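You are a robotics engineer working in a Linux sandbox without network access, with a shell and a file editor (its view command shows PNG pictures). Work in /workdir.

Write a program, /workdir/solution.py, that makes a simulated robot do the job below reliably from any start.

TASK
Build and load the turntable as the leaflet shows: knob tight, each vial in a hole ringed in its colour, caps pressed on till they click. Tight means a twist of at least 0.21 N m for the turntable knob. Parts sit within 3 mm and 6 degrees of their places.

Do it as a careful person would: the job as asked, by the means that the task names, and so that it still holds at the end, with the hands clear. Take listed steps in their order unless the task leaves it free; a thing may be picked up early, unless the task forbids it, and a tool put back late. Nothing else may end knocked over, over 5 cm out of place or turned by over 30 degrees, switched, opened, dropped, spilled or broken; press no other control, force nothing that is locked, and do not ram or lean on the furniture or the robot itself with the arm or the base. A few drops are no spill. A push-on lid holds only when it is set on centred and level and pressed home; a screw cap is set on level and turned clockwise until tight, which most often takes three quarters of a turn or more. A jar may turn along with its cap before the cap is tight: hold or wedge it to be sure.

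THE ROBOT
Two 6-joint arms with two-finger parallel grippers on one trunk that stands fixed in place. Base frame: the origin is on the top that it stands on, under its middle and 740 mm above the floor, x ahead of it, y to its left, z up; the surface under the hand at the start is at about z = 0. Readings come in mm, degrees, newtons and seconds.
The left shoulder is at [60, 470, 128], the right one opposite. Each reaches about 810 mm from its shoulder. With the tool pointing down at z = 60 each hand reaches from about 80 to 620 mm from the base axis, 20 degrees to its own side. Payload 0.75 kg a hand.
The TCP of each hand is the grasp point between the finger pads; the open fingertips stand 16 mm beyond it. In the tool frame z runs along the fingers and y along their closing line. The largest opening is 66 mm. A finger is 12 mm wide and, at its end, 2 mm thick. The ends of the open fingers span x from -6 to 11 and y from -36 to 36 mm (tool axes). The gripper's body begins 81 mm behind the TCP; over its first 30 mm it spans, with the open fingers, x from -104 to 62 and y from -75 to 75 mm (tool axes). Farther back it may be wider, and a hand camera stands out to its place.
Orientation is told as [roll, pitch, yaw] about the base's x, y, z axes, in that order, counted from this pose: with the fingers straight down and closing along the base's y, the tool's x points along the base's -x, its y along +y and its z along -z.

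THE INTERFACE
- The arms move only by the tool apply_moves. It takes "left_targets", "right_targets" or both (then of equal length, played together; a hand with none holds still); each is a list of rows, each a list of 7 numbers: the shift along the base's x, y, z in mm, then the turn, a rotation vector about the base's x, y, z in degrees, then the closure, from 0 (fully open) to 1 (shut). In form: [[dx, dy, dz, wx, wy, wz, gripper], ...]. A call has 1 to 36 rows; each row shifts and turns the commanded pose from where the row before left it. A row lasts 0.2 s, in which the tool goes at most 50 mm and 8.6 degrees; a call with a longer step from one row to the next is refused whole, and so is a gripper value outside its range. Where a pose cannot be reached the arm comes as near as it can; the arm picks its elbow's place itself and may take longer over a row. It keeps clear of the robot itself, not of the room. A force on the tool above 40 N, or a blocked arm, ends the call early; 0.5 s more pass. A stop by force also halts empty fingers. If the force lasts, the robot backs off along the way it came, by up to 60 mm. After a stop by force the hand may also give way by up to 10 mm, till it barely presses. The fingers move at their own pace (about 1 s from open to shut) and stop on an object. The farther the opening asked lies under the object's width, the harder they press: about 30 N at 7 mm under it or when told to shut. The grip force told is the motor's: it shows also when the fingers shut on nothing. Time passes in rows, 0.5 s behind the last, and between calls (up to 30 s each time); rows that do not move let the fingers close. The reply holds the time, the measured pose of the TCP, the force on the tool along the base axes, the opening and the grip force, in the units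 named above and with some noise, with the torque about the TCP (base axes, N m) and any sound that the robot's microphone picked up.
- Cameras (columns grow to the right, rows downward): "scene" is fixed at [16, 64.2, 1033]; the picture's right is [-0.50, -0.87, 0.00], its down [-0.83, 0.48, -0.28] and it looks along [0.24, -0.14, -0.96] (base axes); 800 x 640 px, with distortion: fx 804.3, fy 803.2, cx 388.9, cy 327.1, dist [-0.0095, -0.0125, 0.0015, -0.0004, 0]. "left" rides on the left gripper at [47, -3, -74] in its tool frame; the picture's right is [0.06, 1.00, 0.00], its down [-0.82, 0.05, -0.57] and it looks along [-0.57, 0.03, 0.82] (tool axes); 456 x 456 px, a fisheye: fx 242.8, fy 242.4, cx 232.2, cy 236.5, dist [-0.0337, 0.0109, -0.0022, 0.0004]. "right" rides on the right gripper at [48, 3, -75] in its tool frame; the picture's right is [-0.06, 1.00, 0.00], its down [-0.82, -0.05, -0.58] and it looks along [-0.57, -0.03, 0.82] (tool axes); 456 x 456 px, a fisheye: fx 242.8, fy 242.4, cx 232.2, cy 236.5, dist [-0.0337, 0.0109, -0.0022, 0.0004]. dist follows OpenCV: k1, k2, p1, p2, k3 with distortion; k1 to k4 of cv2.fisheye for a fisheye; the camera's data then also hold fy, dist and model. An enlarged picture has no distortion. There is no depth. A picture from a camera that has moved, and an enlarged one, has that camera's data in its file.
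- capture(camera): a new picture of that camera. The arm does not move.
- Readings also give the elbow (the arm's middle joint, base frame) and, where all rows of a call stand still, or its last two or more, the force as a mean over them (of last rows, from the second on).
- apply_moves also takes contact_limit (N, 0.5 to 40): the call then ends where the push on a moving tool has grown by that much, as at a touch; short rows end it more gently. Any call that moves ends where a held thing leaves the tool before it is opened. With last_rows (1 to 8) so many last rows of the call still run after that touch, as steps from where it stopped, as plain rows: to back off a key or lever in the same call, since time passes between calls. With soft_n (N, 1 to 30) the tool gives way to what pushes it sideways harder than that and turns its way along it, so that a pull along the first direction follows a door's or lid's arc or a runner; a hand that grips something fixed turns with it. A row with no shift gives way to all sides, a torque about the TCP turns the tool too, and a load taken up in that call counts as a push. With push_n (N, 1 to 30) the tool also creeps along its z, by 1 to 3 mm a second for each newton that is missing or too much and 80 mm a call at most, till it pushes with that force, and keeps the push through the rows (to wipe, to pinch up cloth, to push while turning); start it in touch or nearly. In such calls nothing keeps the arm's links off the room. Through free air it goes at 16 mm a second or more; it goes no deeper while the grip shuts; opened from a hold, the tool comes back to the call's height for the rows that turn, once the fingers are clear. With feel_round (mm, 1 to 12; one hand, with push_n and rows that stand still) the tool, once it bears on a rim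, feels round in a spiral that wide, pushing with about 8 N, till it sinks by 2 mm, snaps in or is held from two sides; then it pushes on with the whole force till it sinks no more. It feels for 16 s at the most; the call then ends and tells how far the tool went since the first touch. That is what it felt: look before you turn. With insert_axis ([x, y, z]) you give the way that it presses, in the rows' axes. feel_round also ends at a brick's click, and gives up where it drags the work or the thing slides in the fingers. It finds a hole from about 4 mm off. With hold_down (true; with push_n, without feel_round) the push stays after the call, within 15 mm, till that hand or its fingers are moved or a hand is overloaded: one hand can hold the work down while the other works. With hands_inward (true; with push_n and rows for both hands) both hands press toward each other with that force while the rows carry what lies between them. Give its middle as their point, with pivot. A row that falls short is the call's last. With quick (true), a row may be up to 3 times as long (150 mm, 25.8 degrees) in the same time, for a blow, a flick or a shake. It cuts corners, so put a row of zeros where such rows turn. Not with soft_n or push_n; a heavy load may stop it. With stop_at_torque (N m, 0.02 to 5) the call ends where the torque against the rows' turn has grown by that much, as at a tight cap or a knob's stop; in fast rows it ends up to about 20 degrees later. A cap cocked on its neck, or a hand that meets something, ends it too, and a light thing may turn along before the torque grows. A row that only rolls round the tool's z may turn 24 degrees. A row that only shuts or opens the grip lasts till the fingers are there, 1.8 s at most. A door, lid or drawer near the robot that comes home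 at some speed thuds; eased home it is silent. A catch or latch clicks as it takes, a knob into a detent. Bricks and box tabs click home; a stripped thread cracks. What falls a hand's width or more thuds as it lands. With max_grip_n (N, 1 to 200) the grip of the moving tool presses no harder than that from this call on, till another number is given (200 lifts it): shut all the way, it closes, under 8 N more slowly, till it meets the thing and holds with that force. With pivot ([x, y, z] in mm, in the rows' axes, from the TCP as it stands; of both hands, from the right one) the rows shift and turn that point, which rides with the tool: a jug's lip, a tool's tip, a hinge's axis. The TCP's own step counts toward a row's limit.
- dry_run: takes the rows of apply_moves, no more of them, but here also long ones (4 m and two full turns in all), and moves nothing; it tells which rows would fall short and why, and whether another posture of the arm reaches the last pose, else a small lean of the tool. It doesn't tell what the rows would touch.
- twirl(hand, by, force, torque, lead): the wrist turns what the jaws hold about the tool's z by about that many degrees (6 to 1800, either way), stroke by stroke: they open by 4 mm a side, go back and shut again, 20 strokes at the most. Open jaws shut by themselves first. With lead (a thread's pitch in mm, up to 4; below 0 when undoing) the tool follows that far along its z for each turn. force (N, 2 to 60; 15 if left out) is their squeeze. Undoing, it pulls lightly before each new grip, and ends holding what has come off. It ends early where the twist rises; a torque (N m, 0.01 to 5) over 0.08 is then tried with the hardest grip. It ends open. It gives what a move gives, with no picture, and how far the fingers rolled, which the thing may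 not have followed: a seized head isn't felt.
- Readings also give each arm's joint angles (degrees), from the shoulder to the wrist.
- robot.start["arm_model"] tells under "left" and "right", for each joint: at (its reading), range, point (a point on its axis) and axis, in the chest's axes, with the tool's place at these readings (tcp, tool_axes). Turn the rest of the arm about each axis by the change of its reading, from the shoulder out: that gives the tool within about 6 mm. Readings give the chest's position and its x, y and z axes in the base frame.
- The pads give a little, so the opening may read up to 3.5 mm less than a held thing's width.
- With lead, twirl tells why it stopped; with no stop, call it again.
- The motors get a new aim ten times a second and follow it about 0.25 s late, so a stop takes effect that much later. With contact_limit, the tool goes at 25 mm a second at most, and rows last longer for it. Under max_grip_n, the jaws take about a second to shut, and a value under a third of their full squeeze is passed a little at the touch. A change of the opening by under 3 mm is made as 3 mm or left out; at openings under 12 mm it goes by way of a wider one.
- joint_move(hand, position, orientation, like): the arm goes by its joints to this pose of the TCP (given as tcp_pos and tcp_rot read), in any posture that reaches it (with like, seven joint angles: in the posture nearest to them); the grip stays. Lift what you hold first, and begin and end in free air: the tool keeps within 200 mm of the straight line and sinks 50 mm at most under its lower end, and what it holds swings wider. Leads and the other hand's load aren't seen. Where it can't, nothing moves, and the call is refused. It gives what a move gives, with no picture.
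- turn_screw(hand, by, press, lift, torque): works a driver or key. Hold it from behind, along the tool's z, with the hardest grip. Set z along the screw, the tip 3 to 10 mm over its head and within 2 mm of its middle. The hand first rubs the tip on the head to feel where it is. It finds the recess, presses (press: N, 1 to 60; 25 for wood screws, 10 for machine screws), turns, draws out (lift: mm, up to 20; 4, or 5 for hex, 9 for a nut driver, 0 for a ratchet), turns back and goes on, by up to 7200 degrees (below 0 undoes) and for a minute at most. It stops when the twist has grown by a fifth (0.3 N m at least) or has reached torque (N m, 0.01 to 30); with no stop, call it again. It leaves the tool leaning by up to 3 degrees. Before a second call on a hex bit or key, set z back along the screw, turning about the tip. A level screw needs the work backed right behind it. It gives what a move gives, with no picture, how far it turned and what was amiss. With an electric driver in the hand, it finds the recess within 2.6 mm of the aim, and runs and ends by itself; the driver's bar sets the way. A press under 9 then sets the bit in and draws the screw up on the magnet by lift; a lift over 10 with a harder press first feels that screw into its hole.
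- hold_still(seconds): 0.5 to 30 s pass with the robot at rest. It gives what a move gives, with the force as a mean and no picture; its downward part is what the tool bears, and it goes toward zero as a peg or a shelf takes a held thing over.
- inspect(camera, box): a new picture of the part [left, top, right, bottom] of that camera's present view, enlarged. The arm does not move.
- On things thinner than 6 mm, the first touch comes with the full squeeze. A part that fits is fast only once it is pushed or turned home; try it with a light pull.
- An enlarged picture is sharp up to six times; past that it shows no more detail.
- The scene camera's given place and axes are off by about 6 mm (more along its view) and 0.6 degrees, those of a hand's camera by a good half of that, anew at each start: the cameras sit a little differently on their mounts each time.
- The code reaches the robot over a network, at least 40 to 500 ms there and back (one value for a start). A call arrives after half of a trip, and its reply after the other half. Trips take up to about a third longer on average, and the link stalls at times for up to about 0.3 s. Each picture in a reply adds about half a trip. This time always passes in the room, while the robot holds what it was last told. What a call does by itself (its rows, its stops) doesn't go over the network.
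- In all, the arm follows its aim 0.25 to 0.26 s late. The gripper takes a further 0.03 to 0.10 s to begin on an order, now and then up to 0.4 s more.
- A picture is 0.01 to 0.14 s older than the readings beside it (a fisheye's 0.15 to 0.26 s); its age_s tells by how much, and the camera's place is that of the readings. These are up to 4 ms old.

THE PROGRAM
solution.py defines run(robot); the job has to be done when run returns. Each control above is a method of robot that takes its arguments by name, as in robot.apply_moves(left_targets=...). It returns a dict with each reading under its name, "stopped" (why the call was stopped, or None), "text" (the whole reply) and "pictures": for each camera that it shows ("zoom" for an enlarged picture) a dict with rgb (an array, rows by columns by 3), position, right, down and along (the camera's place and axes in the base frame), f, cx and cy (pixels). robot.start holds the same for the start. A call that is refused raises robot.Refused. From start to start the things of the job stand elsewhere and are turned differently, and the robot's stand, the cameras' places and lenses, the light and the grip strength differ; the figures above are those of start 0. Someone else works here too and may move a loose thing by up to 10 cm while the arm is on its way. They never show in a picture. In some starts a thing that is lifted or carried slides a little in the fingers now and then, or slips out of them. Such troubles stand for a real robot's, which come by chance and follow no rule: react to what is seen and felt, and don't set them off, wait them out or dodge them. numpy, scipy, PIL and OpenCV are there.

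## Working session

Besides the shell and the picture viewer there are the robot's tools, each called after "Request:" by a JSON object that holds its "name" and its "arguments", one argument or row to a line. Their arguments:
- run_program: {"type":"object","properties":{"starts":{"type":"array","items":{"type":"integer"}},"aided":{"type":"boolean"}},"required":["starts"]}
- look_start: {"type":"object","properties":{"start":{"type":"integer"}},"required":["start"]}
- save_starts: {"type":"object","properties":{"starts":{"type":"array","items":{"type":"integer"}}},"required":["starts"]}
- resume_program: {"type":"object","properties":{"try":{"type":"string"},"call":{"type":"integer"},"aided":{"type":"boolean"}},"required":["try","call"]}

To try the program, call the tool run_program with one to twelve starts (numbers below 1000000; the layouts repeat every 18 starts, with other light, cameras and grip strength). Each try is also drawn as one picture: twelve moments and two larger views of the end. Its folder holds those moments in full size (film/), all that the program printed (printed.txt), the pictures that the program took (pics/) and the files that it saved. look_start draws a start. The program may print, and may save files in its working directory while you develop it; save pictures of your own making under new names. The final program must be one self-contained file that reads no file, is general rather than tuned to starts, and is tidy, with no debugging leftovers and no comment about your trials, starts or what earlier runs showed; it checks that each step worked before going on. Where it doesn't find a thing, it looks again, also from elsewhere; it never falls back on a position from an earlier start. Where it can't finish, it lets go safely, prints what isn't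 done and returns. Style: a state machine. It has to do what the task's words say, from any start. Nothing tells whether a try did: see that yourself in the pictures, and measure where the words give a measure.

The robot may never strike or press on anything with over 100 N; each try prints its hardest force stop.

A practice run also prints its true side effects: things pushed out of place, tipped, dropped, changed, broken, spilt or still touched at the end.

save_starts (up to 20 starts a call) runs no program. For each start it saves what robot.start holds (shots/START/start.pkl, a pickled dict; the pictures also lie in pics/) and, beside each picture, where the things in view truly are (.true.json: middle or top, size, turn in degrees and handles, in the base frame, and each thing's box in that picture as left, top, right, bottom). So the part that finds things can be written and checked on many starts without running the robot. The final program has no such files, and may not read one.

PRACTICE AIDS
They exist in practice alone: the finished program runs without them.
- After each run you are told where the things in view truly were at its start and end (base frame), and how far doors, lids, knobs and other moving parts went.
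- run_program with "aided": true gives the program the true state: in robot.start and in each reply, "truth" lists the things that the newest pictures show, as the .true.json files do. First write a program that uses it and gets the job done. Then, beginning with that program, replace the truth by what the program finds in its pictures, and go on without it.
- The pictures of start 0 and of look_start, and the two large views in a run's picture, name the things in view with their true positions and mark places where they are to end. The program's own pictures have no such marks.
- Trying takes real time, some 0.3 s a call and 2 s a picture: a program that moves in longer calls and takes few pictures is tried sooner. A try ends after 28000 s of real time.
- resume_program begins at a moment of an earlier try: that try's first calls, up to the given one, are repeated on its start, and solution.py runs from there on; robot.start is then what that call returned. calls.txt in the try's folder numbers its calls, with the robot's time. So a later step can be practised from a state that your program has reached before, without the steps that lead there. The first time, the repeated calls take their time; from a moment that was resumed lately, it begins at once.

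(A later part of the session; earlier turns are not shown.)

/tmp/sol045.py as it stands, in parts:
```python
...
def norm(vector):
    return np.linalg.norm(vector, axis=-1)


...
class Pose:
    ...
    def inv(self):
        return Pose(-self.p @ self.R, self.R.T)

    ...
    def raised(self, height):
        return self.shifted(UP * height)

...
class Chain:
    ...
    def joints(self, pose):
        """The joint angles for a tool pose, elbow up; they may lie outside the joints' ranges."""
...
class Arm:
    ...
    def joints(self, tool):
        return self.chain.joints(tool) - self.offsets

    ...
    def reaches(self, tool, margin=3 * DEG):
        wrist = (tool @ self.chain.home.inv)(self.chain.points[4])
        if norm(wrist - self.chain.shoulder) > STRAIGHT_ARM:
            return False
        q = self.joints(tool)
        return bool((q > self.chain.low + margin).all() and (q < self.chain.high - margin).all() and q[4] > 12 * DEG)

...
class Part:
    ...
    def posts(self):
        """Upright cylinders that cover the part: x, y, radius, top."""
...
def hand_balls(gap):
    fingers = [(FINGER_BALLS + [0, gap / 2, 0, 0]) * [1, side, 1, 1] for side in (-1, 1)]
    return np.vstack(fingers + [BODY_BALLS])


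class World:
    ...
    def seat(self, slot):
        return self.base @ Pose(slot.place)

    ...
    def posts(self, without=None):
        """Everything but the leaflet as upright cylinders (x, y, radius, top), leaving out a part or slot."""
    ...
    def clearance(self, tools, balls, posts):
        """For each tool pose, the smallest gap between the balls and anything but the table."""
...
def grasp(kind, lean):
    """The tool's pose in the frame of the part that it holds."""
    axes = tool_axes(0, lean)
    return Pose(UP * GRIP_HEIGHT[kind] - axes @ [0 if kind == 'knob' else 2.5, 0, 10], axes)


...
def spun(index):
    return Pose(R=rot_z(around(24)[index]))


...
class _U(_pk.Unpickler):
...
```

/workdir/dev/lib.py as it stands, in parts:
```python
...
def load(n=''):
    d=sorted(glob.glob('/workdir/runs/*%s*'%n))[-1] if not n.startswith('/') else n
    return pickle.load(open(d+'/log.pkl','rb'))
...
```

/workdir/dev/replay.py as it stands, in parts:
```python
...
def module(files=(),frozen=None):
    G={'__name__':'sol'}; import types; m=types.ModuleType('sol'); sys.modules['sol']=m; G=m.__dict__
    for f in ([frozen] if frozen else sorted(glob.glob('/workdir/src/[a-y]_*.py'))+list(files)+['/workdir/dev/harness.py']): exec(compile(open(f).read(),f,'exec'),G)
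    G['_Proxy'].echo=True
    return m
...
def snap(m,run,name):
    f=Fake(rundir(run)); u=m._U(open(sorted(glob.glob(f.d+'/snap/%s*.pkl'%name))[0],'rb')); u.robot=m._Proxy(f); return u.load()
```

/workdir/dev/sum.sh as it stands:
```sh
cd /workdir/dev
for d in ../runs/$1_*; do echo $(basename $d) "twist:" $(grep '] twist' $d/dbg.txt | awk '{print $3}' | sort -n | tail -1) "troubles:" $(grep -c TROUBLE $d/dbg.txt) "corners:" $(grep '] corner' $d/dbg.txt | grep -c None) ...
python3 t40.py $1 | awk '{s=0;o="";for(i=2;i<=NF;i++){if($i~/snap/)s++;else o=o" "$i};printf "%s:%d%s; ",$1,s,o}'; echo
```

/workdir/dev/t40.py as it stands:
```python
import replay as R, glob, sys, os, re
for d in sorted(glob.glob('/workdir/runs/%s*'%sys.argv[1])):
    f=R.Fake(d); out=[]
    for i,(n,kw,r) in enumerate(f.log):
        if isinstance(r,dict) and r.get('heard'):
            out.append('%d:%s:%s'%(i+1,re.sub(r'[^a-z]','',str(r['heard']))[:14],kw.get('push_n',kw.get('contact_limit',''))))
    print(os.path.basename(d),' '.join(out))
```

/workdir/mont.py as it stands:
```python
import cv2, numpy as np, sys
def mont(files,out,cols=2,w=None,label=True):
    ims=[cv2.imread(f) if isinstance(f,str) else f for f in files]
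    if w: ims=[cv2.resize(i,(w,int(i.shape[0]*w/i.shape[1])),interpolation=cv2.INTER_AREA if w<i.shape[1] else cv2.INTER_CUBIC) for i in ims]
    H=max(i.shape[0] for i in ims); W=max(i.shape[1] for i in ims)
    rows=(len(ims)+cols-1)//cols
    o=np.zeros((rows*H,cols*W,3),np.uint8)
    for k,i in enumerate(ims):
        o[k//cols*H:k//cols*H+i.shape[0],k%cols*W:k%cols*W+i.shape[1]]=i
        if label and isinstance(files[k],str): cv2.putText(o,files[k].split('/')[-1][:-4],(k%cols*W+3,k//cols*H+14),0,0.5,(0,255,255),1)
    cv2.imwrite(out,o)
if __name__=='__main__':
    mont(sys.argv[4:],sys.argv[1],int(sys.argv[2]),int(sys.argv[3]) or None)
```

```bash
cd /workdir; cat src/c_chain.py src/d_arm.py src/g_survey.py
```

```text
# ---------------------------------------------------------------- the arms' geometry

JOINTS = [0, 1, 3, 4, 5, 6]             # the readings that belong to real joints


def turn_between(axis, source, target):
    """The angle about an axis that takes one vector round to another."""
    return np.arctan2(axis @ np.cross(source, target), source @ target - (axis @ source) * (axis @ target))


class Chain:
    """The nominal kinematics of one arm, which has a spherical wrist."""

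    def __init__(self, start, side):
        model = start['arm_model'][side]
        chest = Pose(start['chest position'], nearest_rotation(np.transpose(start['chest axes'])))
        self.at = np.radians(model['at'])[JOINTS]
        self.low, self.high = np.radians(model['range'])[JOINTS].T
        self.points = chest(model['point'])[JOINTS]
        axes = np.array(model['axis'])[JOINTS] @ chest.R.T
        self.axes = axes / norm(axes)[:, None]
        self.home = chest @ Pose(model['tcp'], nearest_rotation(np.transpose(model['tool_axes'])))
        self.shoulder = self.points[1]
        self.clockwise = np.sign(self.axes[5] @ self.home.R[:, 2])      # the last joint's sense, seen from behind

    def links(self, q):
        """The tool's pose, and each joint's axis and a point on it."""
        moved, axes, points = Pose(), [], []
        for axis, point, angle in zip(self.axes, self.points, q - self.at):
            axes.append(moved.R @ axis)
            points.append(moved(point))
            turn = rot(axis * angle)
            moved = moved @ Pose(point - turn @ point, turn)
        return moved @ self.home, np.array(axes), np.array(points)

    def pose(self, q):
        return self.links(q)[0]

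    def jacobian(self, q, point):
        _, axes, points = self.links(q)
        return np.hstack([np.cross(axes, point - points), axes]).T

    def joints(self, pose):
        """The joint angles for a tool pose, elbow up; they may lie outside the joints' ranges."""
        axes, moved = self.axes, pose @ self.home.inv
        upper, fore = self.points[2] - self.shoulder, self.points[4] - self.points[2]
        wrist = moved(self.points[4]) - self.shoulder
        change = np.zeros(6)
        change[0] = turn_between(axes[0], upper + fore, wrist)
        bend = (wrist @ wrist - upper @ upper - fore @ fore) / (2 * norm(upper) * norm(fore))
        change[2] = np.arccos(np.clip(bend, -1, 1)) - turn_between(axes[2], upper, fore)
        turned, elbow = rot(axes[0] * change[0]), rot(axes[2] * change[2])
        change[1] = turn_between(axes[1], upper + elbow @ fore, turned.T @ wrist)
        rest = (turned @ rot(axes[1] * change[1]) @ elbow).T @ moved.R
        roll = rest @ axes[5]
        change[4] = np.arccos(np.clip(axes[3] @ roll, -1, 1)) - turn_between(axes[4], axes[3], axes[5])
        pitched = rot(axes[4] * change[4])
        change[3] = turn_between(axes[3], pitched @ axes[5], roll)
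        change[5] = turn_between(axes[5], axes[4], (rot(axes[3] * change[3]) @ pitched).T @ rest @ axes[4])
        return wrap(self.at + change)
# ---------------------------------------------------------------- moving and looking

# How far each joint's aim lies beyond its reading once it has moved backward or forward;
# for the shoulder this changes with the arm's outreach (per mm).
LAG = np.radians([[-.08, .26, -.85, -.15, -.17, -.15], [.08, .30, -.1, .2, .17, .17]])
SHOULDER_LAG = np.radians([-.0043, -.0014])
STRAIGHT_ARM = 596.0                    # longest distance asked for from shoulder to wrist
OUT_OF_REACH = 'out of reach'


class Arm:
    """One arm.  Poses are true ones: the joint readings corrected by the calibration."""

    def __init__(self, robot, side):
        self.robot, self.side = robot, side
        self.chain = Chain(robot.start, side)
        self.offsets = np.zeros(6)
        self.lag = LAG.mean(0)
        self.closure, self.clicked = 0.0, False
        self.read(robot.start)
        self.told_mount = self.mount = self.tool.inv @ View(robot.start['pictures'][side]).told

    def read(self, reply):
        def value(name):
            return np.array(reply[f'{self.side}_{name}'], float)
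        axes = Rotation.from_euler('xyz', value('tcp_rot'), degrees=True).as_matrix() @ DOWN
        self.reading = Pose(value('tcp_pos'), axes)
        self.q = self.chain.joints(self.reading)
        self.force, self.torque = value('contact_force'), value('wrist_torque')
        self.gap, self.squeeze = float(value('finger_gap')), float(value('grasp_force'))
        self.stopped = reply['stopped'] or OUT_OF_REACH * (OUT_OF_REACH in reply['text'])
        self.heard = str(reply.get('heard', ''))
        self.clicked |= bool(re.search('click|snap', self.heard))

    @property
    def tool(self):
        return self.pose(self.q)

    def pose(self, q):
        return self.chain.pose(q + self.offsets)

    def joints(self, tool):
        return self.chain.joints(tool) - self.offsets

    def cramp(self, tool):
        """How badly the arm is folded up, or the hand near its shoulder; 0 for not at all."""
        lack = 135 + 90 * norm(tool.R[:2, 2]) - norm((tool.p - self.chain.shoulder)[:2])
        return (max(0, self.joints(tool)[2] / DEG - 149) / 4) ** 2 + (max(0, lack) / 10) ** 2

    def reaches(self, tool, margin=3 * DEG):
        wrist = (tool @ self.chain.home.inv)(self.chain.points[4])
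        if norm(wrist - self.chain.shoulder) > STRAIGHT_ARM:
            return False
        q = self.joints(tool)
        return bool((q > self.chain.low + margin).all() and (q < self.chain.high - margin).all() and q[4] > 12 * DEG)

    def heading(self, point):
        """The direction from the shoulder to a point."""
        return np.arctan2(*(point - self.chain.shoulder)[1::-1])

    def view(self, picture):
        camera = self.tool @ self.mount
        view = View(picture)
        view.camera = Pose(camera.p, camera.R @ (self.reading @ self.told_mount).R.T @ view.told.R)
        view.hide_fingers(self.tool, self.gap)
        return view

    def look(self):
        return self.view(self.robot.capture(camera=self.side)['pictures'][self.side])

    def zoom(self, wide, point, size):
        """An enlarged view of `size` mm round a point; `wide` is a full view from this pose."""
        half = np.clip(size / 2 * wide.scale(point), 38, 150)
        middle = np.clip(wide.pixel(point), half, wide.size - half)
        box = [int(v) for v in np.r_[middle - half, middle + half]]
        view = self.view(self.robot.inspect(camera=self.side, box=box)['pictures']['zoom'])
        view.balance(wide.gain)
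        return view

    def lags(self, q):
        lags = LAG.copy()
        lags[:, 1] += SHOULDER_LAG * norm((self.chain.pose(q)([0, 0, -150]) - self.chain.shoulder)[:2])
        return lags

    def rows(self, path, stride):
        """Rows that lead through the joint angles of a path in spite of friction, and the lag after them."""
        q, lag, rows = self.q, self.lag, []
        for target in path:
            start = q + lag
            lag = np.where(np.abs(target - q) > .02 * DEG, np.choose(target > q, self.lags(target)), lag)
            q, count = target, 1
            while True:
                poses = [self.chain.pose(a) for a in np.linspace(start, q + lag, count + 1)]
                steps = np.array([np.r_[b.p - a.p, rot_vector(b.R @ a.R.T) / DEG] for a, b in zip(poses, poses[1:])])
                excess = max(norm(steps[:, :3]).max() / stride, norm(steps[:, 3:]).max() / 8.4)
                if excess <= 1 and norm(q + lag - start) < 30 * DEG * count:
                    break
                count = max(count + 1, int(count * excess))
            rows += [[*map(float, step), self.closure] for step in steps]
        return rows, lag

    def play(self, rows, **options):
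        """Play rows: the number of those that were begun."""
        for first in range(0, len(rows), 36):
            self.read(self.robot.apply_moves(**{self.side + '_targets': rows[first:first + 36]}, **options))
            if self.stopped:
                row = re.search(r'row (\d+)', self.stopped)
                return first + (int(row[1]) if row else 1)
        return len(rows)

    def rest(self, count):
        return [[0.0] * 6 + [self.closure]] * count

    def follow(self, path, stride=45.0, rest=3, **options):
        """Move through a list of joint angles.  False if the move was stopped."""
        aim = self.chain.pose(self.q + self.lag)
        rows, self.lag = self.rows(path, stride)
        played = rows[:self.play(rows + self.rest(rest), **options)]
        if "on the row's line" in self.stopped:
            for row in np.array(played):
                aim = Pose(aim.p + row[:3], rot(row[3:6] * DEG) @ aim.R)
            way = row[:3] / (norm(row[:3]) + 1e-9)
            aim = aim.shifted(way * (way @ (self.reading.p - aim.p)))
            self.lag = np.clip(self.chain.joints(aim) - self.q, -2 * DEG, 2 * DEG)
        elif self.stopped:
            self.lag = np.zeros(6)
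        return not self.stopped

    def line(self, target, start=None):
        """The joint angles along a straight line to a tool pose."""
        start = start or self.tool
        turn = rot_vector(target.R @ start.R.T)
        shares = np.linspace(0, 1, 2 + int(norm(target.p - start.p) / 20))[1:]
        return [self.joints(Pose(start.p + s * (target.p - start.p), rot(s * turn) @ start.R)) for s in shares]

    def relax(self, weight=0.0):
        """Aim the joints at the middle of their play, so that the arm does not creep; the shoulder `weight` lower."""
        lag = self.lags(self.q).mean(0) + [0, weight, 0, 0, 0, 0]
        a, b = self.chain.pose(self.q + self.lag), self.chain.pose(self.q + lag)
        self.play([[*map(float, np.r_[b.p - a.p, rot_vector(b.R @ a.R.T) / DEG]), self.closure]])
        self.lag = lag

    def roll(self, angle, step=8 * DEG, **options):
        """Turn the last joint to an angle; a larger one is clockwise as seen from behind the hand."""
        angle *= self.chain.clockwise
        angles = np.linspace(self.q[5], angle, 2 + int(abs(angle - self.q[5]) / step))[1:]
        return self.follow([np.r_[self.q[:5], a] for a in angles], rest=1, **options)

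    def press(self, push, rows, touching=False, **options):
        """Play rows while pushing down.  Once in touch, aim against the way the arm bends, lest the hand wander."""
        bend = self.chain.jacobian(self.q, self.reading([0, 0, TIP]))[:3, 1:5]
        axis = bend @ bend[2] if touching else UP
        self.play(rows, push_n=push, insert_axis=(-axis / norm(axis)).tolist(), **options)
        self.lag = np.zeros(6) if self.stopped else self.lags(self.q).mean(0) + [0, DEG, 0, 0, 0, 0]

    def grip(self, gap, **options):
        self.closure = float(np.clip(1 - gap / FULL_GAP, 0, 1))
        self.play(self.rest(1), **options)


# ---------------------------------------------------------------- calibration

@dataclass
class Sighting:
    arm: Arm
    q: np.ndarray
    disc: str
    seen: Pose              # the disc in the camera's frame
    weight: np.ndarray      # turns the error of its pose into units of the expected error


class Calibration:
    """Finds the arms' joint offsets and camera mounts from views of the two level discs."""

    DOUBT = np.r_[np.radians([.5, .5, .5, 2.5, 2.5, 2.5]), 3.5, 3.5, 3.5, np.radians([.3, .3, .3])]
    NOISE = np.r_[.3, .3, .4, np.radians([.15, .15, .15])]

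    def __init__(self, arms):
        self.arms, self.sightings, self.discs = arms, [], {}
        self.values = np.zeros((len(arms), 12))

    def add(self, arm, view, disc, fit):
        depth = np.r_[fit.pose.p - view.camera.p, 0, 0, 0] * (.006 if disc == 'base' else .002)
        covariance = 4 * np.linalg.inv(fit.firmness + 1e-6 * np.eye(6))
        covariance += np.diag(self.NOISE ** 2) + np.outer(depth, depth)
        weight = np.linalg.inv(np.linalg.cholesky(covariance))
        self.sightings.append(Sighting(arm, arm.q, disc, view.camera.inv @ fit.pose, weight))

    def count(self, arm):
        return sum(s.arm is arm for s in self.sightings)

    def mount(self, arm, values):
        return Pose(arm.told_mount.p + values[6:9], rot(values[9:]) @ arm.told_mount.R)

    def solve(self, moves):
        """Fit, given the sightings before which their disc was moved: cost, values, disc poses."""
        values, places, keys = self.values.copy(), {}, []
        for index, sighting in enumerate(self.sightings):
            keys.append((sighting.disc, sum(m <= index for m in moves if self.sightings[m].disc == sighting.disc)))
        order = sorted(set(keys))
        for _ in range(4):
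            jacobian = [np.eye(values.size, values.size + 3 * len(order)) / np.tile(self.DOUBT, len(values))[:, None]]
            errors = [(values / self.DOUBT).ravel()]
            for sighting, key in zip(self.sightings, keys):
                arm, which = sighting.arm, self.arms.index(sighting.arm)
                q = sighting.q + values[which, :6]
                tool = arm.chain.pose(q)
                camera = tool @ self.mount(arm, values[which])
                disc = camera @ sighting.seen
                place = places.setdefault(key, disc.levelled(0))
                block = np.zeros((6, jacobian[0].shape[1]))
                block[:, 12 * which:12 * which + 12] = np.hstack([
                    arm.chain.jacobian(q, disc.p), np.vstack([tool.R, 0 * EYE]),
                    np.vstack([np.cross(tool.R.T, disc.p - camera.p).T, tool.R])])
                block[[0, 1, 5], values.size + 3 * order.index(key) + np.arange(3)] = -1
                jacobian.append(sighting.weight @ block)
                errors.append(sighting.weight @ np.r_[disc.p - place.p, rot_vector(disc.R @ place.R.T)])
            jacobian, errors = np.vstack(jacobian), np.concatenate(errors)
            step = np.linalg.lstsq(jacobian, -errors, rcond=None)[0]
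            values += step[:values.size].reshape(values.shape)
            for key, (x, y, turn) in zip(order, step[values.size:].reshape(-1, 3)):
                places[key] = Pose(places[key].p + [x, y, 0], rot_z(turn) @ places[key].R)
        return errors @ errors, values, {key[0]: places[key] for key in order}

    def update(self):
        """Apply the best fit; where it is poor, allow that a disc was moved between two views."""
        moves, best = [], self.solve([])
        while best[0] > 50 + 8 * len(self.sightings) and len(moves) < min(4, len(self.sightings) - 1):
            trials = {m: self.solve(moves + [m]) for m in range(1, len(self.sightings)) if m not in moves}
            moves.append(min(trials, key=lambda m: trials[m][0]))
            best = trials[moves[-1]]
        _, self.values, self.discs = best
        for arm, values in zip(self.arms, self.values):
            arm.offsets, arm.mount = values[:6], self.mount(arm, values)
# ---------------------------------------------------------------- the robot in its room

class Trouble(Exception):
    """A step did not work out."""


class Cell:
    """The two arms and what they know of the table: moving about, and looking for things."""

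    def __init__(self, robot):
        self.robot = robot
        self.arms = [Arm(robot, 'left'), Arm(robot, 'right')]
        self.world = World([arm.chain.shoulder for arm in self.arms])
        self.calibration = Calibration(self.arms)
        self.parked, self.examined = set(), []
        self.held, self.active = None, self.arms[0]

    def balls(self, arm):
        balls = hand_balls(max(arm.gap, FULL_GAP * (1 - arm.closure)))
        if self.held and self.held.arm is arm:
            load = part_balls(self.held.kind, self.held.posture)
            balls = np.vstack([balls, np.c_[self.held.pose(load[:, :3]), load[:, 3]]])
        return balls

    def park(self, arm):
        if arm not in self.parked:
            heading = -np.sign(arm.chain.shoulder[1]) * 5 * DEG
            spot = Pose(flat(arm.chain.shoulder, 250) + polar(190, heading), tool_axes(heading, 0))
            arm.follow(route(self.world, arm, spot, self.balls(arm)), rest=0)
            self.parked.add(arm)

    def travel(self, arm, tool):
        for other in self.arms:
            if other is not arm:
                self.park(other)
        self.parked.discard(arm)
        self.active = arm
        arrived = arm.follow(route(self.world, arm, tool, self.balls(arm)), rest=5)
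        if not (arrived or arm.stopped == OUT_OF_REACH and norm(arm.tool.p - tool.p) < 25):
            raise Trouble(f'the {arm.side} arm did not arrive ({arm.stopped})')

    def nearest(self, point):
        return min(self.arms, key=lambda arm: norm((point - arm.chain.shoulder)[:2]))

    def look_at(self, arm, point, distance, **wishes):
        """A view of a point, or None where the arm cannot get one."""
        tool = viewpoint(self.world, arm, point, distance, self.balls(arm), **wishes)
        if tool is None:
            return None
        self.travel(arm, tool)
        return arm.look()

    def scene(self):
        for arm in self.arms:
            self.park(arm)
        return View(self.robot.capture(camera='scene')['pictures']['scene'])

    def spot_discs(self, view, middle, half, slack):
        """Look for the base and the loose plate in a view: the fits, by name."""
        world, fits = self.world, {}
        base = search_base(view, middle, half, slack)
        if base and abs(base.pose.p[2]) < 40:
            fits['base'], world.base = base, base.pose.levelled(0)
        plate = search_plate(view, middle, half, slack, colours=world.colours)
        if plate and abs(plate[0].pose.p[2]) < 40:
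            fits['plate'], world.colours = plate
            world.parts = [p for p in world.parts if p.kind != 'plate'] + [Part('plate', plate[0].pose.levelled(0))]
        return fits

    def disc(self, name):
        """The pose of the base or of the loose plate, or None."""
        return self.world.base if name == 'base' else next((p.pose for p in self.world.of_kind('plate')), None)

    def spot_lost_plate(self, view, middle):
        """Look for the plate with a calibrated camera; after a fall it may lean on something."""
        for z, slack in ((0, 5), (15, 12), (30, 12), (50, 12)):
            found = search_plate(view, middle, 260, slack, z, self.world.colours)
            dbg('lost plate', z, found and (found[0].pose.p, found[0].pose.tilt / DEG, found[0].share, found[0].count))
            if found:
                self.world.parts.append(Part('plate', found[0].pose))
                return

    def scout(self, name):
        """Look down on the table from high up, here and there, until a disc shows."""
        for x, roll in ((280, 0), (200, 50), (330, -50)):
            points = [np.array([x, y, 0.0]) for y in (220, -100, 60, 360, -300)]
            for point in [self.world.last_seen] * bool(self.world.slots) + points:
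                if self.disc(name) is not None:
                    return
                view = self.look_at(self.nearest(point), point, 240, roll=roll * DEG)
                if view is not None and self.world.slots:
                    self.spot_lost_plate(view, point)
                elif view is not None:
                    self.spot_discs(view, point, 260, 5)

    def sight(self, arm, name, roll, lean, distance):
        """Take one calibration view of a disc."""
        point = flat(self.disc(name).p, BASE_TOP if name == 'base' else PLATE_THICK)
        view = self.look_at(arm, point, distance, roll=roll * DEG, lean=lean * DEG)
        if view is None:
            return
        for disc, fit in self.spot_discs(view, point, 220, 5).items():
            if fit.count > (125 if disc == 'base' else 200):
                self.calibration.add(arm, view, disc, fit)
        if self.calibration.sightings:
            self.calibration.update()

    def sight_leaflet(self):
        """Measure the leaflet's lower corners, since parts may stand close to it."""
        world, middles = self.world, []
        for side in (-1, 1, -1):
            if len(middles) == 2:
                break
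            point = world.leaflet([20, side * (LEAFLET_HALF - 30), 35])
            view = self.look_at(self.nearest(point), point, 150)
            middle = view and (fit_corner(view, world.leaflet, side)
                               or fit_corner(view, search_leaflet(view, world.base.p), side))
            dbg('corner', middle and world.leaflet.inv(middle.p))
            if middle:
                middles = [other for other in middles if norm(other.p - middle.p) < 20] + [middle]
                world.leaflet = Pose(np.mean([m.p for m in middles], 0), rot_z(np.mean([m.yaw for m in middles])))
        world.leaflet_doubt = (15.0, 9.0, 5.0)[len(middles)]

    def note(self, view):
        """Enter all the loose things that a view shows."""
        view = self.mask(view)
        for kind in MARKS:
            for pose, likeness in search_parts(view, kind):
                if not (self.world.off_limits(pose.p, view.camera.p) or self.world.on_disc(pose.p)):
                    self.world.note(kind, pose, likeness)
        self.world.wood |= {(12 * round(x / 12), 12 * round(y / 12)) for x, y, _ in search_wood(view)}

    def mask(self, view):
        """A copy of a view without the parts that are on the turntable or in the hand."""
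        view = view.copy()
        for slot in self.world.slots:
            if slot.filled and slot.kind != 'plate' and not (slot.kind == 'spacer' and self.world.has('plate')):
                view.hide(body(slot.kind, self.world.seat(slot), low=20 if slot.kind in VIALS else 0), 3)
        if self.held and self.held.kind != 'plate':
            view.hide(body(self.held.kind, self.held.place), 4)
        return view

    def examine(self, arm, wide, kind, point):
        """Take a close look at a point: the part of this kind that is there, however it lies, or None."""
        level = self.world.level(point)
        fit, posture = recognise(arm.zoom(wide, point, 75), kind, point, level)
        dbg('examine', kind, point, posture, fit.share, fit.count, fit.pose.p, fit.pose.yaw / DEG)
        found = fit.share > (.72 if level else .5) and fit.count > 40
        return Part(kind, fit.pose.levelled(level), CERTAIN, posture) if found else None

    def probe(self, arm, wide):
        """Examine whatever in a view may be one of the missing parts."""
        world, view = self.world, self.mask(wide)
        for part in world.parts:
            view.hide(body(part.kind, part.pose @ resting(part.kind, part.posture)), 3)
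        for kind in MARKS:
            for pixel in search_hints(view, kind) if kind in world.lacking() else ():
                points = [view.ground(pixel, z + 9) for z in (PLATE_SEAT + PLATE_THICK, BASE_TOP, PLATE_THICK, 0)]
                point = next((p for p in points if abs(world.level(p) + 9 - p[2]) < 1), points[-1])
                if kind not in world.lacking() or world.off_limits(point, view.camera.p) or any(
                        norm((other.pose.p - point)[:2]) < 10 and other.kind == kind
                        for other in world.of_kind(kind) + world.phantoms + self.examined):
                    continue
                self.examined.append(Part(kind, Pose(point)))
                part = self.examine(arm, wide, kind, point)
                if part:
                    world.parts.append(part)

    def sweep(self, points, roll=0.0, distance=175.0, enough=lambda: False):
        """Look over the table, until each of the points has been in plain view or enough is found."""
        world, self.examined = self.world, []
        points = np.array([p for p in points if not world.off_limits(p) and not world.on_disc(p)
                           and all(norm(p[:2] - post[:2]) > post[2] for post in world.fixed)])
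        while len(points) and not enough():
            arm = min(self.arms, key=lambda a: (a in self.parked, a.side))
            mine = points[[self.nearest(p + [0, -60, 0]) is arm for p in points]]
            if not len(mine):
                arm, mine = self.nearest(points[0] + [0, -60, 0]), points
            first = mine[norm(mine - arm.tool.p).argmin()]
            middle = mine[norm(mine - first) < 130].mean(0)
            view = self.look_at(arm, middle, distance, roll=roll)
            done = norm(points - first) < 1
            if view is not None:
                self.note(view)
                self.probe(arm, view)
                margin = np.vstack([polar(22, around(6), 0), UP * 45])
                done |= [view.shows(p + margin).all() and norm(p - view.camera.p) < 340
                         and not world.off_limits(p, view.camera.p) for p in points]
            points = points[~done]
```

```bash
cd /workdir; cat dev/t33.py dev/replay.py; ls runs/045_start74 | head -30; sh dev/sum.sh 045
```

```text
import replay as R, numpy as np, time
m=R.module()
job=R.snap(m,'038_start43','258_relay')
t=time.time()
try: print(job.relay(), job.plan.cost, job.plan.arm.side, job.spot.p)
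except m.Trouble as e: print(e)
print(time.time()-t)
w=job.world; part=w.of_kind('plate')[0]
for arm in job.arms:
  for lean in m.LEANS:
    c=m.spins(w,arm,part.pose,m.grasp('plate',lean),31+16,w.posts_round(part),45)
    print(arm.side,round(lean/m.DEG),np.isfinite(c).sum(),c.min().round(1))
"""replay logged replies through the current code: replay(run_dir, extra_files, hook)"""
import glob,pickle,sys,os,cv2,numpy as np
sys.path.insert(0,'/workdir')
from mont import mont
class Done(BaseException): pass
class Fake:
    class Refused(Exception): pass
    def __init__(s,d):
        s.d=d; s.start,s.log=pickle.load(open(d+'/calls.pkl','rb')); s.i=0; s.stop=10**9
        s.pics=sorted((f for f in glob.glob(d+'/pics/*.png') if not os.path.basename(f).startswith('000_')),key=lambda f:int(os.path.basename(f).split('_')[0]))
        s.pic={}; k=len(s.pics)-sum(isinstance(r,dict) and bool(r['pictures']) for n,kw,r in s.log)
        for i,(n,kw,r) in enumerate(s.log):
            if isinstance(r,dict) and r['pictures']: s.pic[i]=s.pics[k]; k+=1
    def reply(s,i):
        r=s.log[i][2]
        if isinstance(r,str): raise s.Refused(r)
        r=dict(r); r['pictures']={k:dict(p,rgb=cv2.imread(s.pic[i])[...,::-1].copy()) for k,p in r['pictures'].items()}
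        return r
    def __getattr__(s,n):
        def g(**k):
            if s.i>=min(len(s.log),s.stop): raise Done
            if s.log[s.i][0]!=n: print('DIVERGED at',s.i,n,s.log[s.i][0]); raise Done
            s.i+=1; return s.reply(s.i-1)
        return g
def rundir(n): return sorted(glob.glob('/workdir/runs/*%s'%n))[-1]
def module(files=(),frozen=None):
    G={'__name__':'sol'}; import types; m=types.ModuleType('sol'); sys.modules['sol']=m; G=m.__dict__
    for f in ([frozen] if frozen else sorted(glob.glob('/workdir/src/[a-y]_*.py'))+list(files)+['/workdir/dev/harness.py']): exec(compile(open(f).read(),f,'exec'),G)
    G['_Proxy'].echo=True
    return m
def play(m,d,stop=10**9,echo=False):
    f=Fake(d); f.stop=stop; m._Proxy.log.clear(); m._DBG.clear()
    if not echo: m.dbg=lambda *a:None
    try: m.run(f)
    except Done: pass
    return f
def truth(d):
    s=int(d.split('start')[-1])%18; T={}
    for f in glob.glob('/workdir/shots/%d/pics/*.true.json'%s):
        import json; j=json.load(open(f)); j=j if isinstance(j,list) else j.get('things',j)
        for t in j: T[(t['name'],tuple(t['centre']))]=t
    return T
def snap(m,run,name):
    f=Fake(rundir(run)); u=m._U(open(sorted(glob.glob(f.d+'/snap/%s*.pkl'%name))[0],'rb')); u.robot=m._Proxy(f); return u.load()
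calls.pkl
calls.txt
dbg.txt
film
film.png
pics
printed.txt
snap
solution.py
045_start73 twist: 0.38 troubles: 0 corners: 0/2 3116222
045_start74 twist: troubles: 0 corners: 0/2 3117222
045_start75 twist: 0.40 troubles: 1 corners: 0/2 3116222
045_start76 twist: 0.35 troubles: 0 corners: 0/2 3116222
045_start77 twist: 0.35 troubles: 0 corners: 0/2 3116222
045_start78 twist: 0.33 troubles: 0 corners: 0/2 3116222
045_start79 twist: 0.37 troubles: 1 corners: 0/2 3116222
045_start80 twist: 0.38 troubles: 1 corners: 0/2 3116222
045_start81 twist: 0.37 troubles: 0 corners: 0/2 3116222
045_start82 twist: 0.38 troubles: 1 corners: 0/2 3116222
045_start73:6; 045_start74:0; 045_start75:6; 045_start76:6; 045_start77:6; 045_start78:6; 045_start79:6; 045_start80:6; 045_start81:6; 045_start82:6; 
```

```bash
cd /workdir/dev; cat > t50.py <<'E'
import replay as R, numpy as np, time
m=R.module()
job=R.snap(m,'045_start74','181_relay')
w=job.world; slot=job.slot
print(slot.name,w.base.p,w.base.yaw/m.DEG,w.leaflet.p,w.leaflet.yaw/m.DEG,w.leaflet_doubt, w.leaflet.inv(w.base.p))
for arm in job.arms:
  print(arm.side,'dist',m.norm((w.base.p-arm.chain.shoulder)[:2]))
  hand=m.grasp('knob',0)
  for i in range(24):
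    tool=w.seat(slot)@m.spun(i)@hand
    room=w.clearance([tool.raised(h) for h in np.linspace(0,38,4)],m.hand_balls(39),w.posts(slot)).min()
    print('  ',i,arm.reaches(tool),arm.reaches(tool.raised(38)),round(room,1),(arm.joints(tool)/m.DEG).round(0))
E
python3 t50.py; grep -n "==\|TROUBLE" ../runs/045_start79/dbg.txt | grep TROUBLE;  grep -h TROUBLE ../runs/045_start8[02]/dbg.txt
```

```text
knob [399.0 -10.6  -0.6] -103.59778066873334 [519.2 125.8   0.0] -3.048421444094457 5.0 [-112.8 -142.6   -0.6]
left dist 588.2683112784492
   0 False False 38.0 [ 54.0  65.0  11.0   1.0 107.0 -47.0]
   1 False False 38.0 [ 54.0  65.0  11.0   1.0 107.0 -32.0]
   2 False False 38.0 [ 54.0  65.0  11.0   1.0 107.0 -17.0]
   3 False False 38.0 [ 54.0  65.0  11.0   1.0 107.0  -2.0]
   4 False False 38.0 [ 54.0  65.0  11.0   1.0 107.0  13.0]
   5 False False 38.0 [ 54.0  65.0  11.0   1.0 107.0  28.0]
   6 False False 38.0 [ 54.0  65.0  11.0   1.0 107.0  43.0]
   7 False False 38.0 [ 54.0  65.0  11.0   1.0 107.0  58.0]
   8 False False 38.0 [ 54.0  65.0  11.0   1.0 107.0  73.0]
   9 False False 38.0 [ 54.0  65.0  11.0   1.0 107.0  88.0]
   10 False False 38.0 [ 54.0  65.0  11.0   1.0 107.0 103.0]
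   11 False False 38.0 [ 54.0  65.0  11.0   1.0 107.0 118.0]
   12 False False 38.0 [ 54.0  65.0  11.0   1.0 107.0 133.0]
   13 False False 38.0 [ 54.0  65.0  11.0   1.0 107.0 148.0]
   14 False False 38.0 [ 54.0  65.0  11.0   1.0 107.0 163.0]
   15 False False 38.0 [ 54.0  65.0  11.0   1.0 107.0 178.0]
   16 False False 38.0 [  54.0   65.0   11.0    1.0  107.0 -167.0]
   17 False False 38.0 [  54.0   65.0   11.0    1.0  107.0 -152.0]
   18 False False 38.0 [  54.0   65.0   11.0    1.0  107.0 -137.0]
   19 False False 38.0 [  54.0   65.0   11.0    1.0  107.0 -122.0]
   20 False False 38.0 [  54.0   65.0   11.0    1.0  107.0 -107.0]
   21 False False 38.0 [ 54.0  65.0  11.0   1.0 107.0 -92.0]
   22 False False 38.0 [ 54.0  65.0  11.0   1.0 107.0 -77.0]
   23 False False 38.0 [ 54.0  65.0  11.0   1.0 107.0 -62.0]
right dist 570.8001539194887
   0 True False 38.0 [ 53.0  51.0  36.0   1.0  94.0 159.0]
   1 True False 38.0 [ 53.0  51.0  36.0   1.0  94.0 144.0]
   2 True False 38.0 [ 53.0  51.0  36.0   1.0  94.0 129.0]
   3 True False 38.0 [ 53.0  51.0  36.0   1.0  94.0 114.0]
   4 True False 38.0 [53.0 51.0 36.0  1.0 94.0 99.0]
   5 True False 38.0 [53.0 51.0 36.0  1.0 94.0 84.0]
   6 True False 38.0 [53.0 51.0 36.0  1.0 94.0 69.0]
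   7 True False 38.0 [53.0 52.0 36.0  1.0 94.0 54.0]
   8 True False 38.0 [53.0 52.0 36.0  1.0 94.0 39.0]
   9 True False 38.0 [53.0 52.0 36.0  1.0 94.0 24.0]
   10 True False 38.0 [53.0 52.0 36.0  1.0 94.0  9.0]
   11 True False 38.0 [53.0 52.0 36.0  1.0 94.0 -6.0]
   12 True False 38.0 [ 53.0  52.0  36.0   1.0  94.0 -21.0]
   13 True False 38.0 [ 53.0  51.0  36.0   1.0  94.0 -36.0]
   14 True False 38.0 [ 53.0  51.0  36.0   1.0  94.0 -51.0]
   15 True False 38.0 [ 53.0  51.0  36.0   1.0  94.0 -66.0]
   16 True False 38.0 [ 53.0  51.0  36.0   1.0  94.0 -81.0]
   17 True False 38.0 [ 53.0  51.0  36.0   1.0  94.0 -96.0]
   18 True False 38.0 [  53.0   51.0   36.0    1.0   94.0 -111.0]
   19 True False 38.0 [  53.0   51.0   36.0    1.0   94.0 -126.0]
   20 True False 38.0 [  53.0   51.0   36.0    1.0   94.0 -141.0]
   21 True False 38.0 [  53.0   51.0   36.0    1.0   94.0 -156.0]
   22 True False 38.0 [  53.0   51.0   36.0    1.0   94.0 -171.0]
   23 False False 38.0 [ 53.0  51.0  36.0   1.0  94.0 174.0]
267:[482] TROUBLE the cap is not where it was   
[549] TROUBLE the cap is not where it was   
[565] TROUBLE the cap is not where it was   
```

View /workdir/runs/045_start74/film.png

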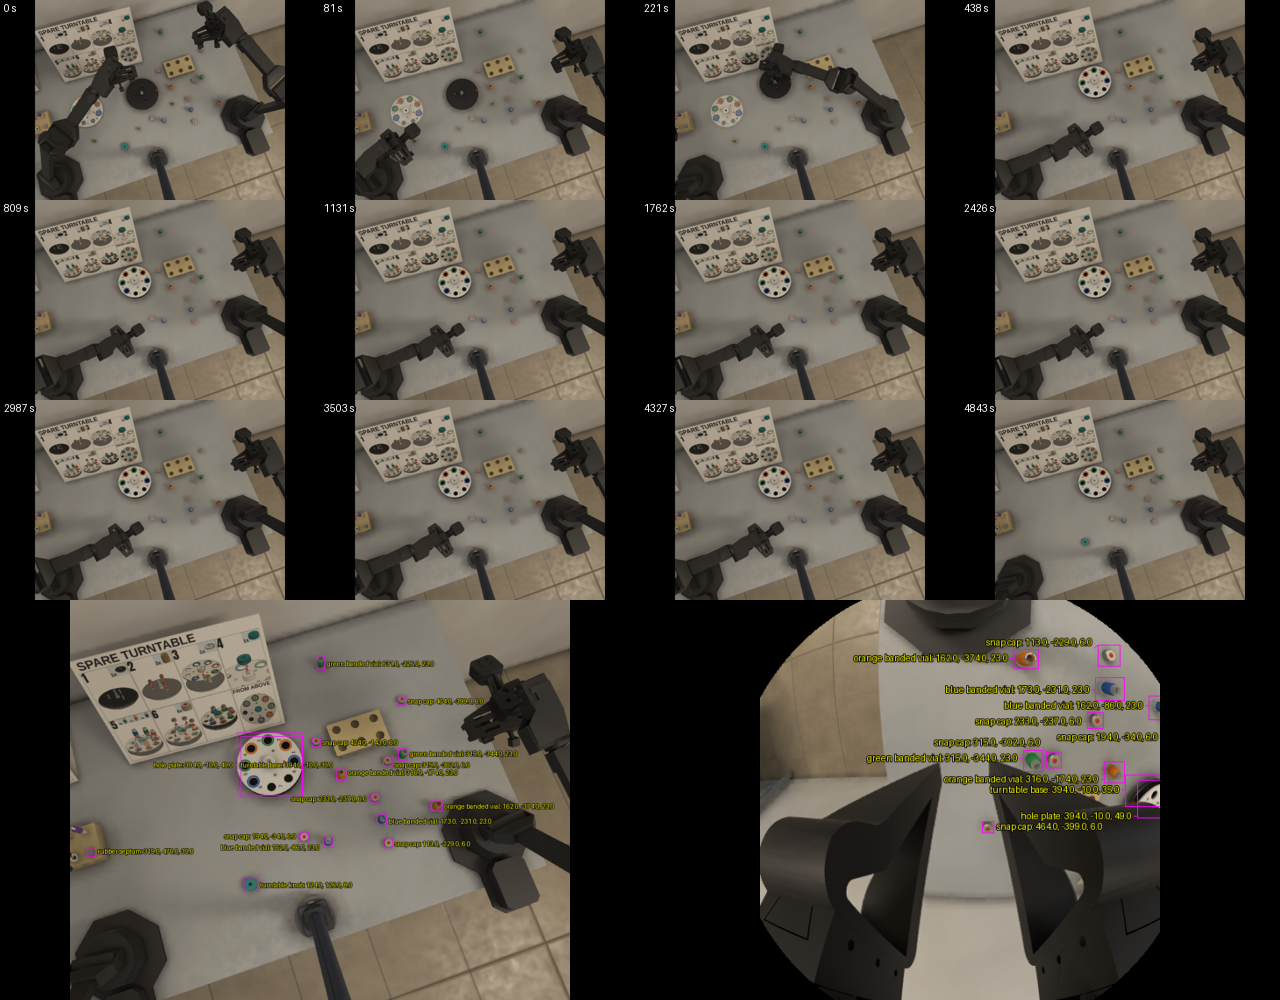

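```bash
cd /workdir/dev; cat > t51.py <<'E'
import replay as R, numpy as np, glob, os, pickle
m=R.module()
out=[]
for d in sorted(glob.glob('/workdir/runs/0[34]*_start*')):
    fs=sorted(glob.glob(d+'/snap/*_turn_knob.pkl'))
    if not fs: continue
    try:
        u=m._U(open(fs[0],'rb')); u.robot=None; job=u.load()
    except Exception as e:
        print(d,e); continue
    a=job.active
    out.append((round(float(m.norm((job.world.base.p-a.chain.shoulder)[:2]))),os.path.basename(d),a.side,job.world.base.p[:2].round().tolist(),a.chain.shoulder.round().tolist()))
for o in sorted(out)[-16:]: print(o)
print(sorted(out)[:3])
E
python3 t51.py | tail -20
```

```text
(544, '034_start18', 'right', [361.0, -17.0], [60.0, -470.0, 128.0])
(544, '037_start36', 'right', [360.0, -15.0], [60.0, -470.0, 128.0])
(544, '041_start54', 'right', [361.0, -17.0], [60.0, -470.0, 128.0])
(545, '035_start27', 'left', [248.0, -41.0], [60.0, 470.0, 128.0])
(546, '037_start42', 'left', [199.0, -58.0], [60.0, 470.0, 128.0])
(546, '041_start59', 'right', [356.0, -11.0], [60.0, -470.0, 128.0])
(547, '041_start60', 'left', [202.0, -58.0], [60.0, 470.0, 128.0])
(547, '045_start78', 'left', [200.0, -58.0], [60.0, 470.0, 128.0])
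(550, '036_start31', 'left', [290.0, -29.0], [60.0, 470.0, 128.0])
(550, '040_start49', 'left', [292.0, -29.0], [60.0, 470.0, 128.0])
(550, '042_start67', 'left', [292.0, -28.0], [60.0, 470.0, 128.0])
(551, '040_start48', 'left', [357.0, 6.0], [60.0, 470.0, 128.0])
(552, '035_start30', 'left', [357.0, 5.0], [60.0, 470.0, 128.0])
(552, '040_start45', 'left', [311.0, -22.0], [60.0, 470.0, 128.0])
(552, '045_start81', 'left', [310.0, -22.0], [60.0, 470.0, 128.0])
(553, '042_start66', 'left', [357.0, 4.0], [60.0, 470.0, 128.0])
[(397, '036_start33', 'right', [316.0, -166.0], [60.0, -470.0, 128.0]), (398, '040_start51', 'right', [317.0, -166.0], [60.0, -470.0, 128.0]), (398, '042_start69', 'right', [316.0, -166.0], [60.0, -470.0, 128.0])]
```

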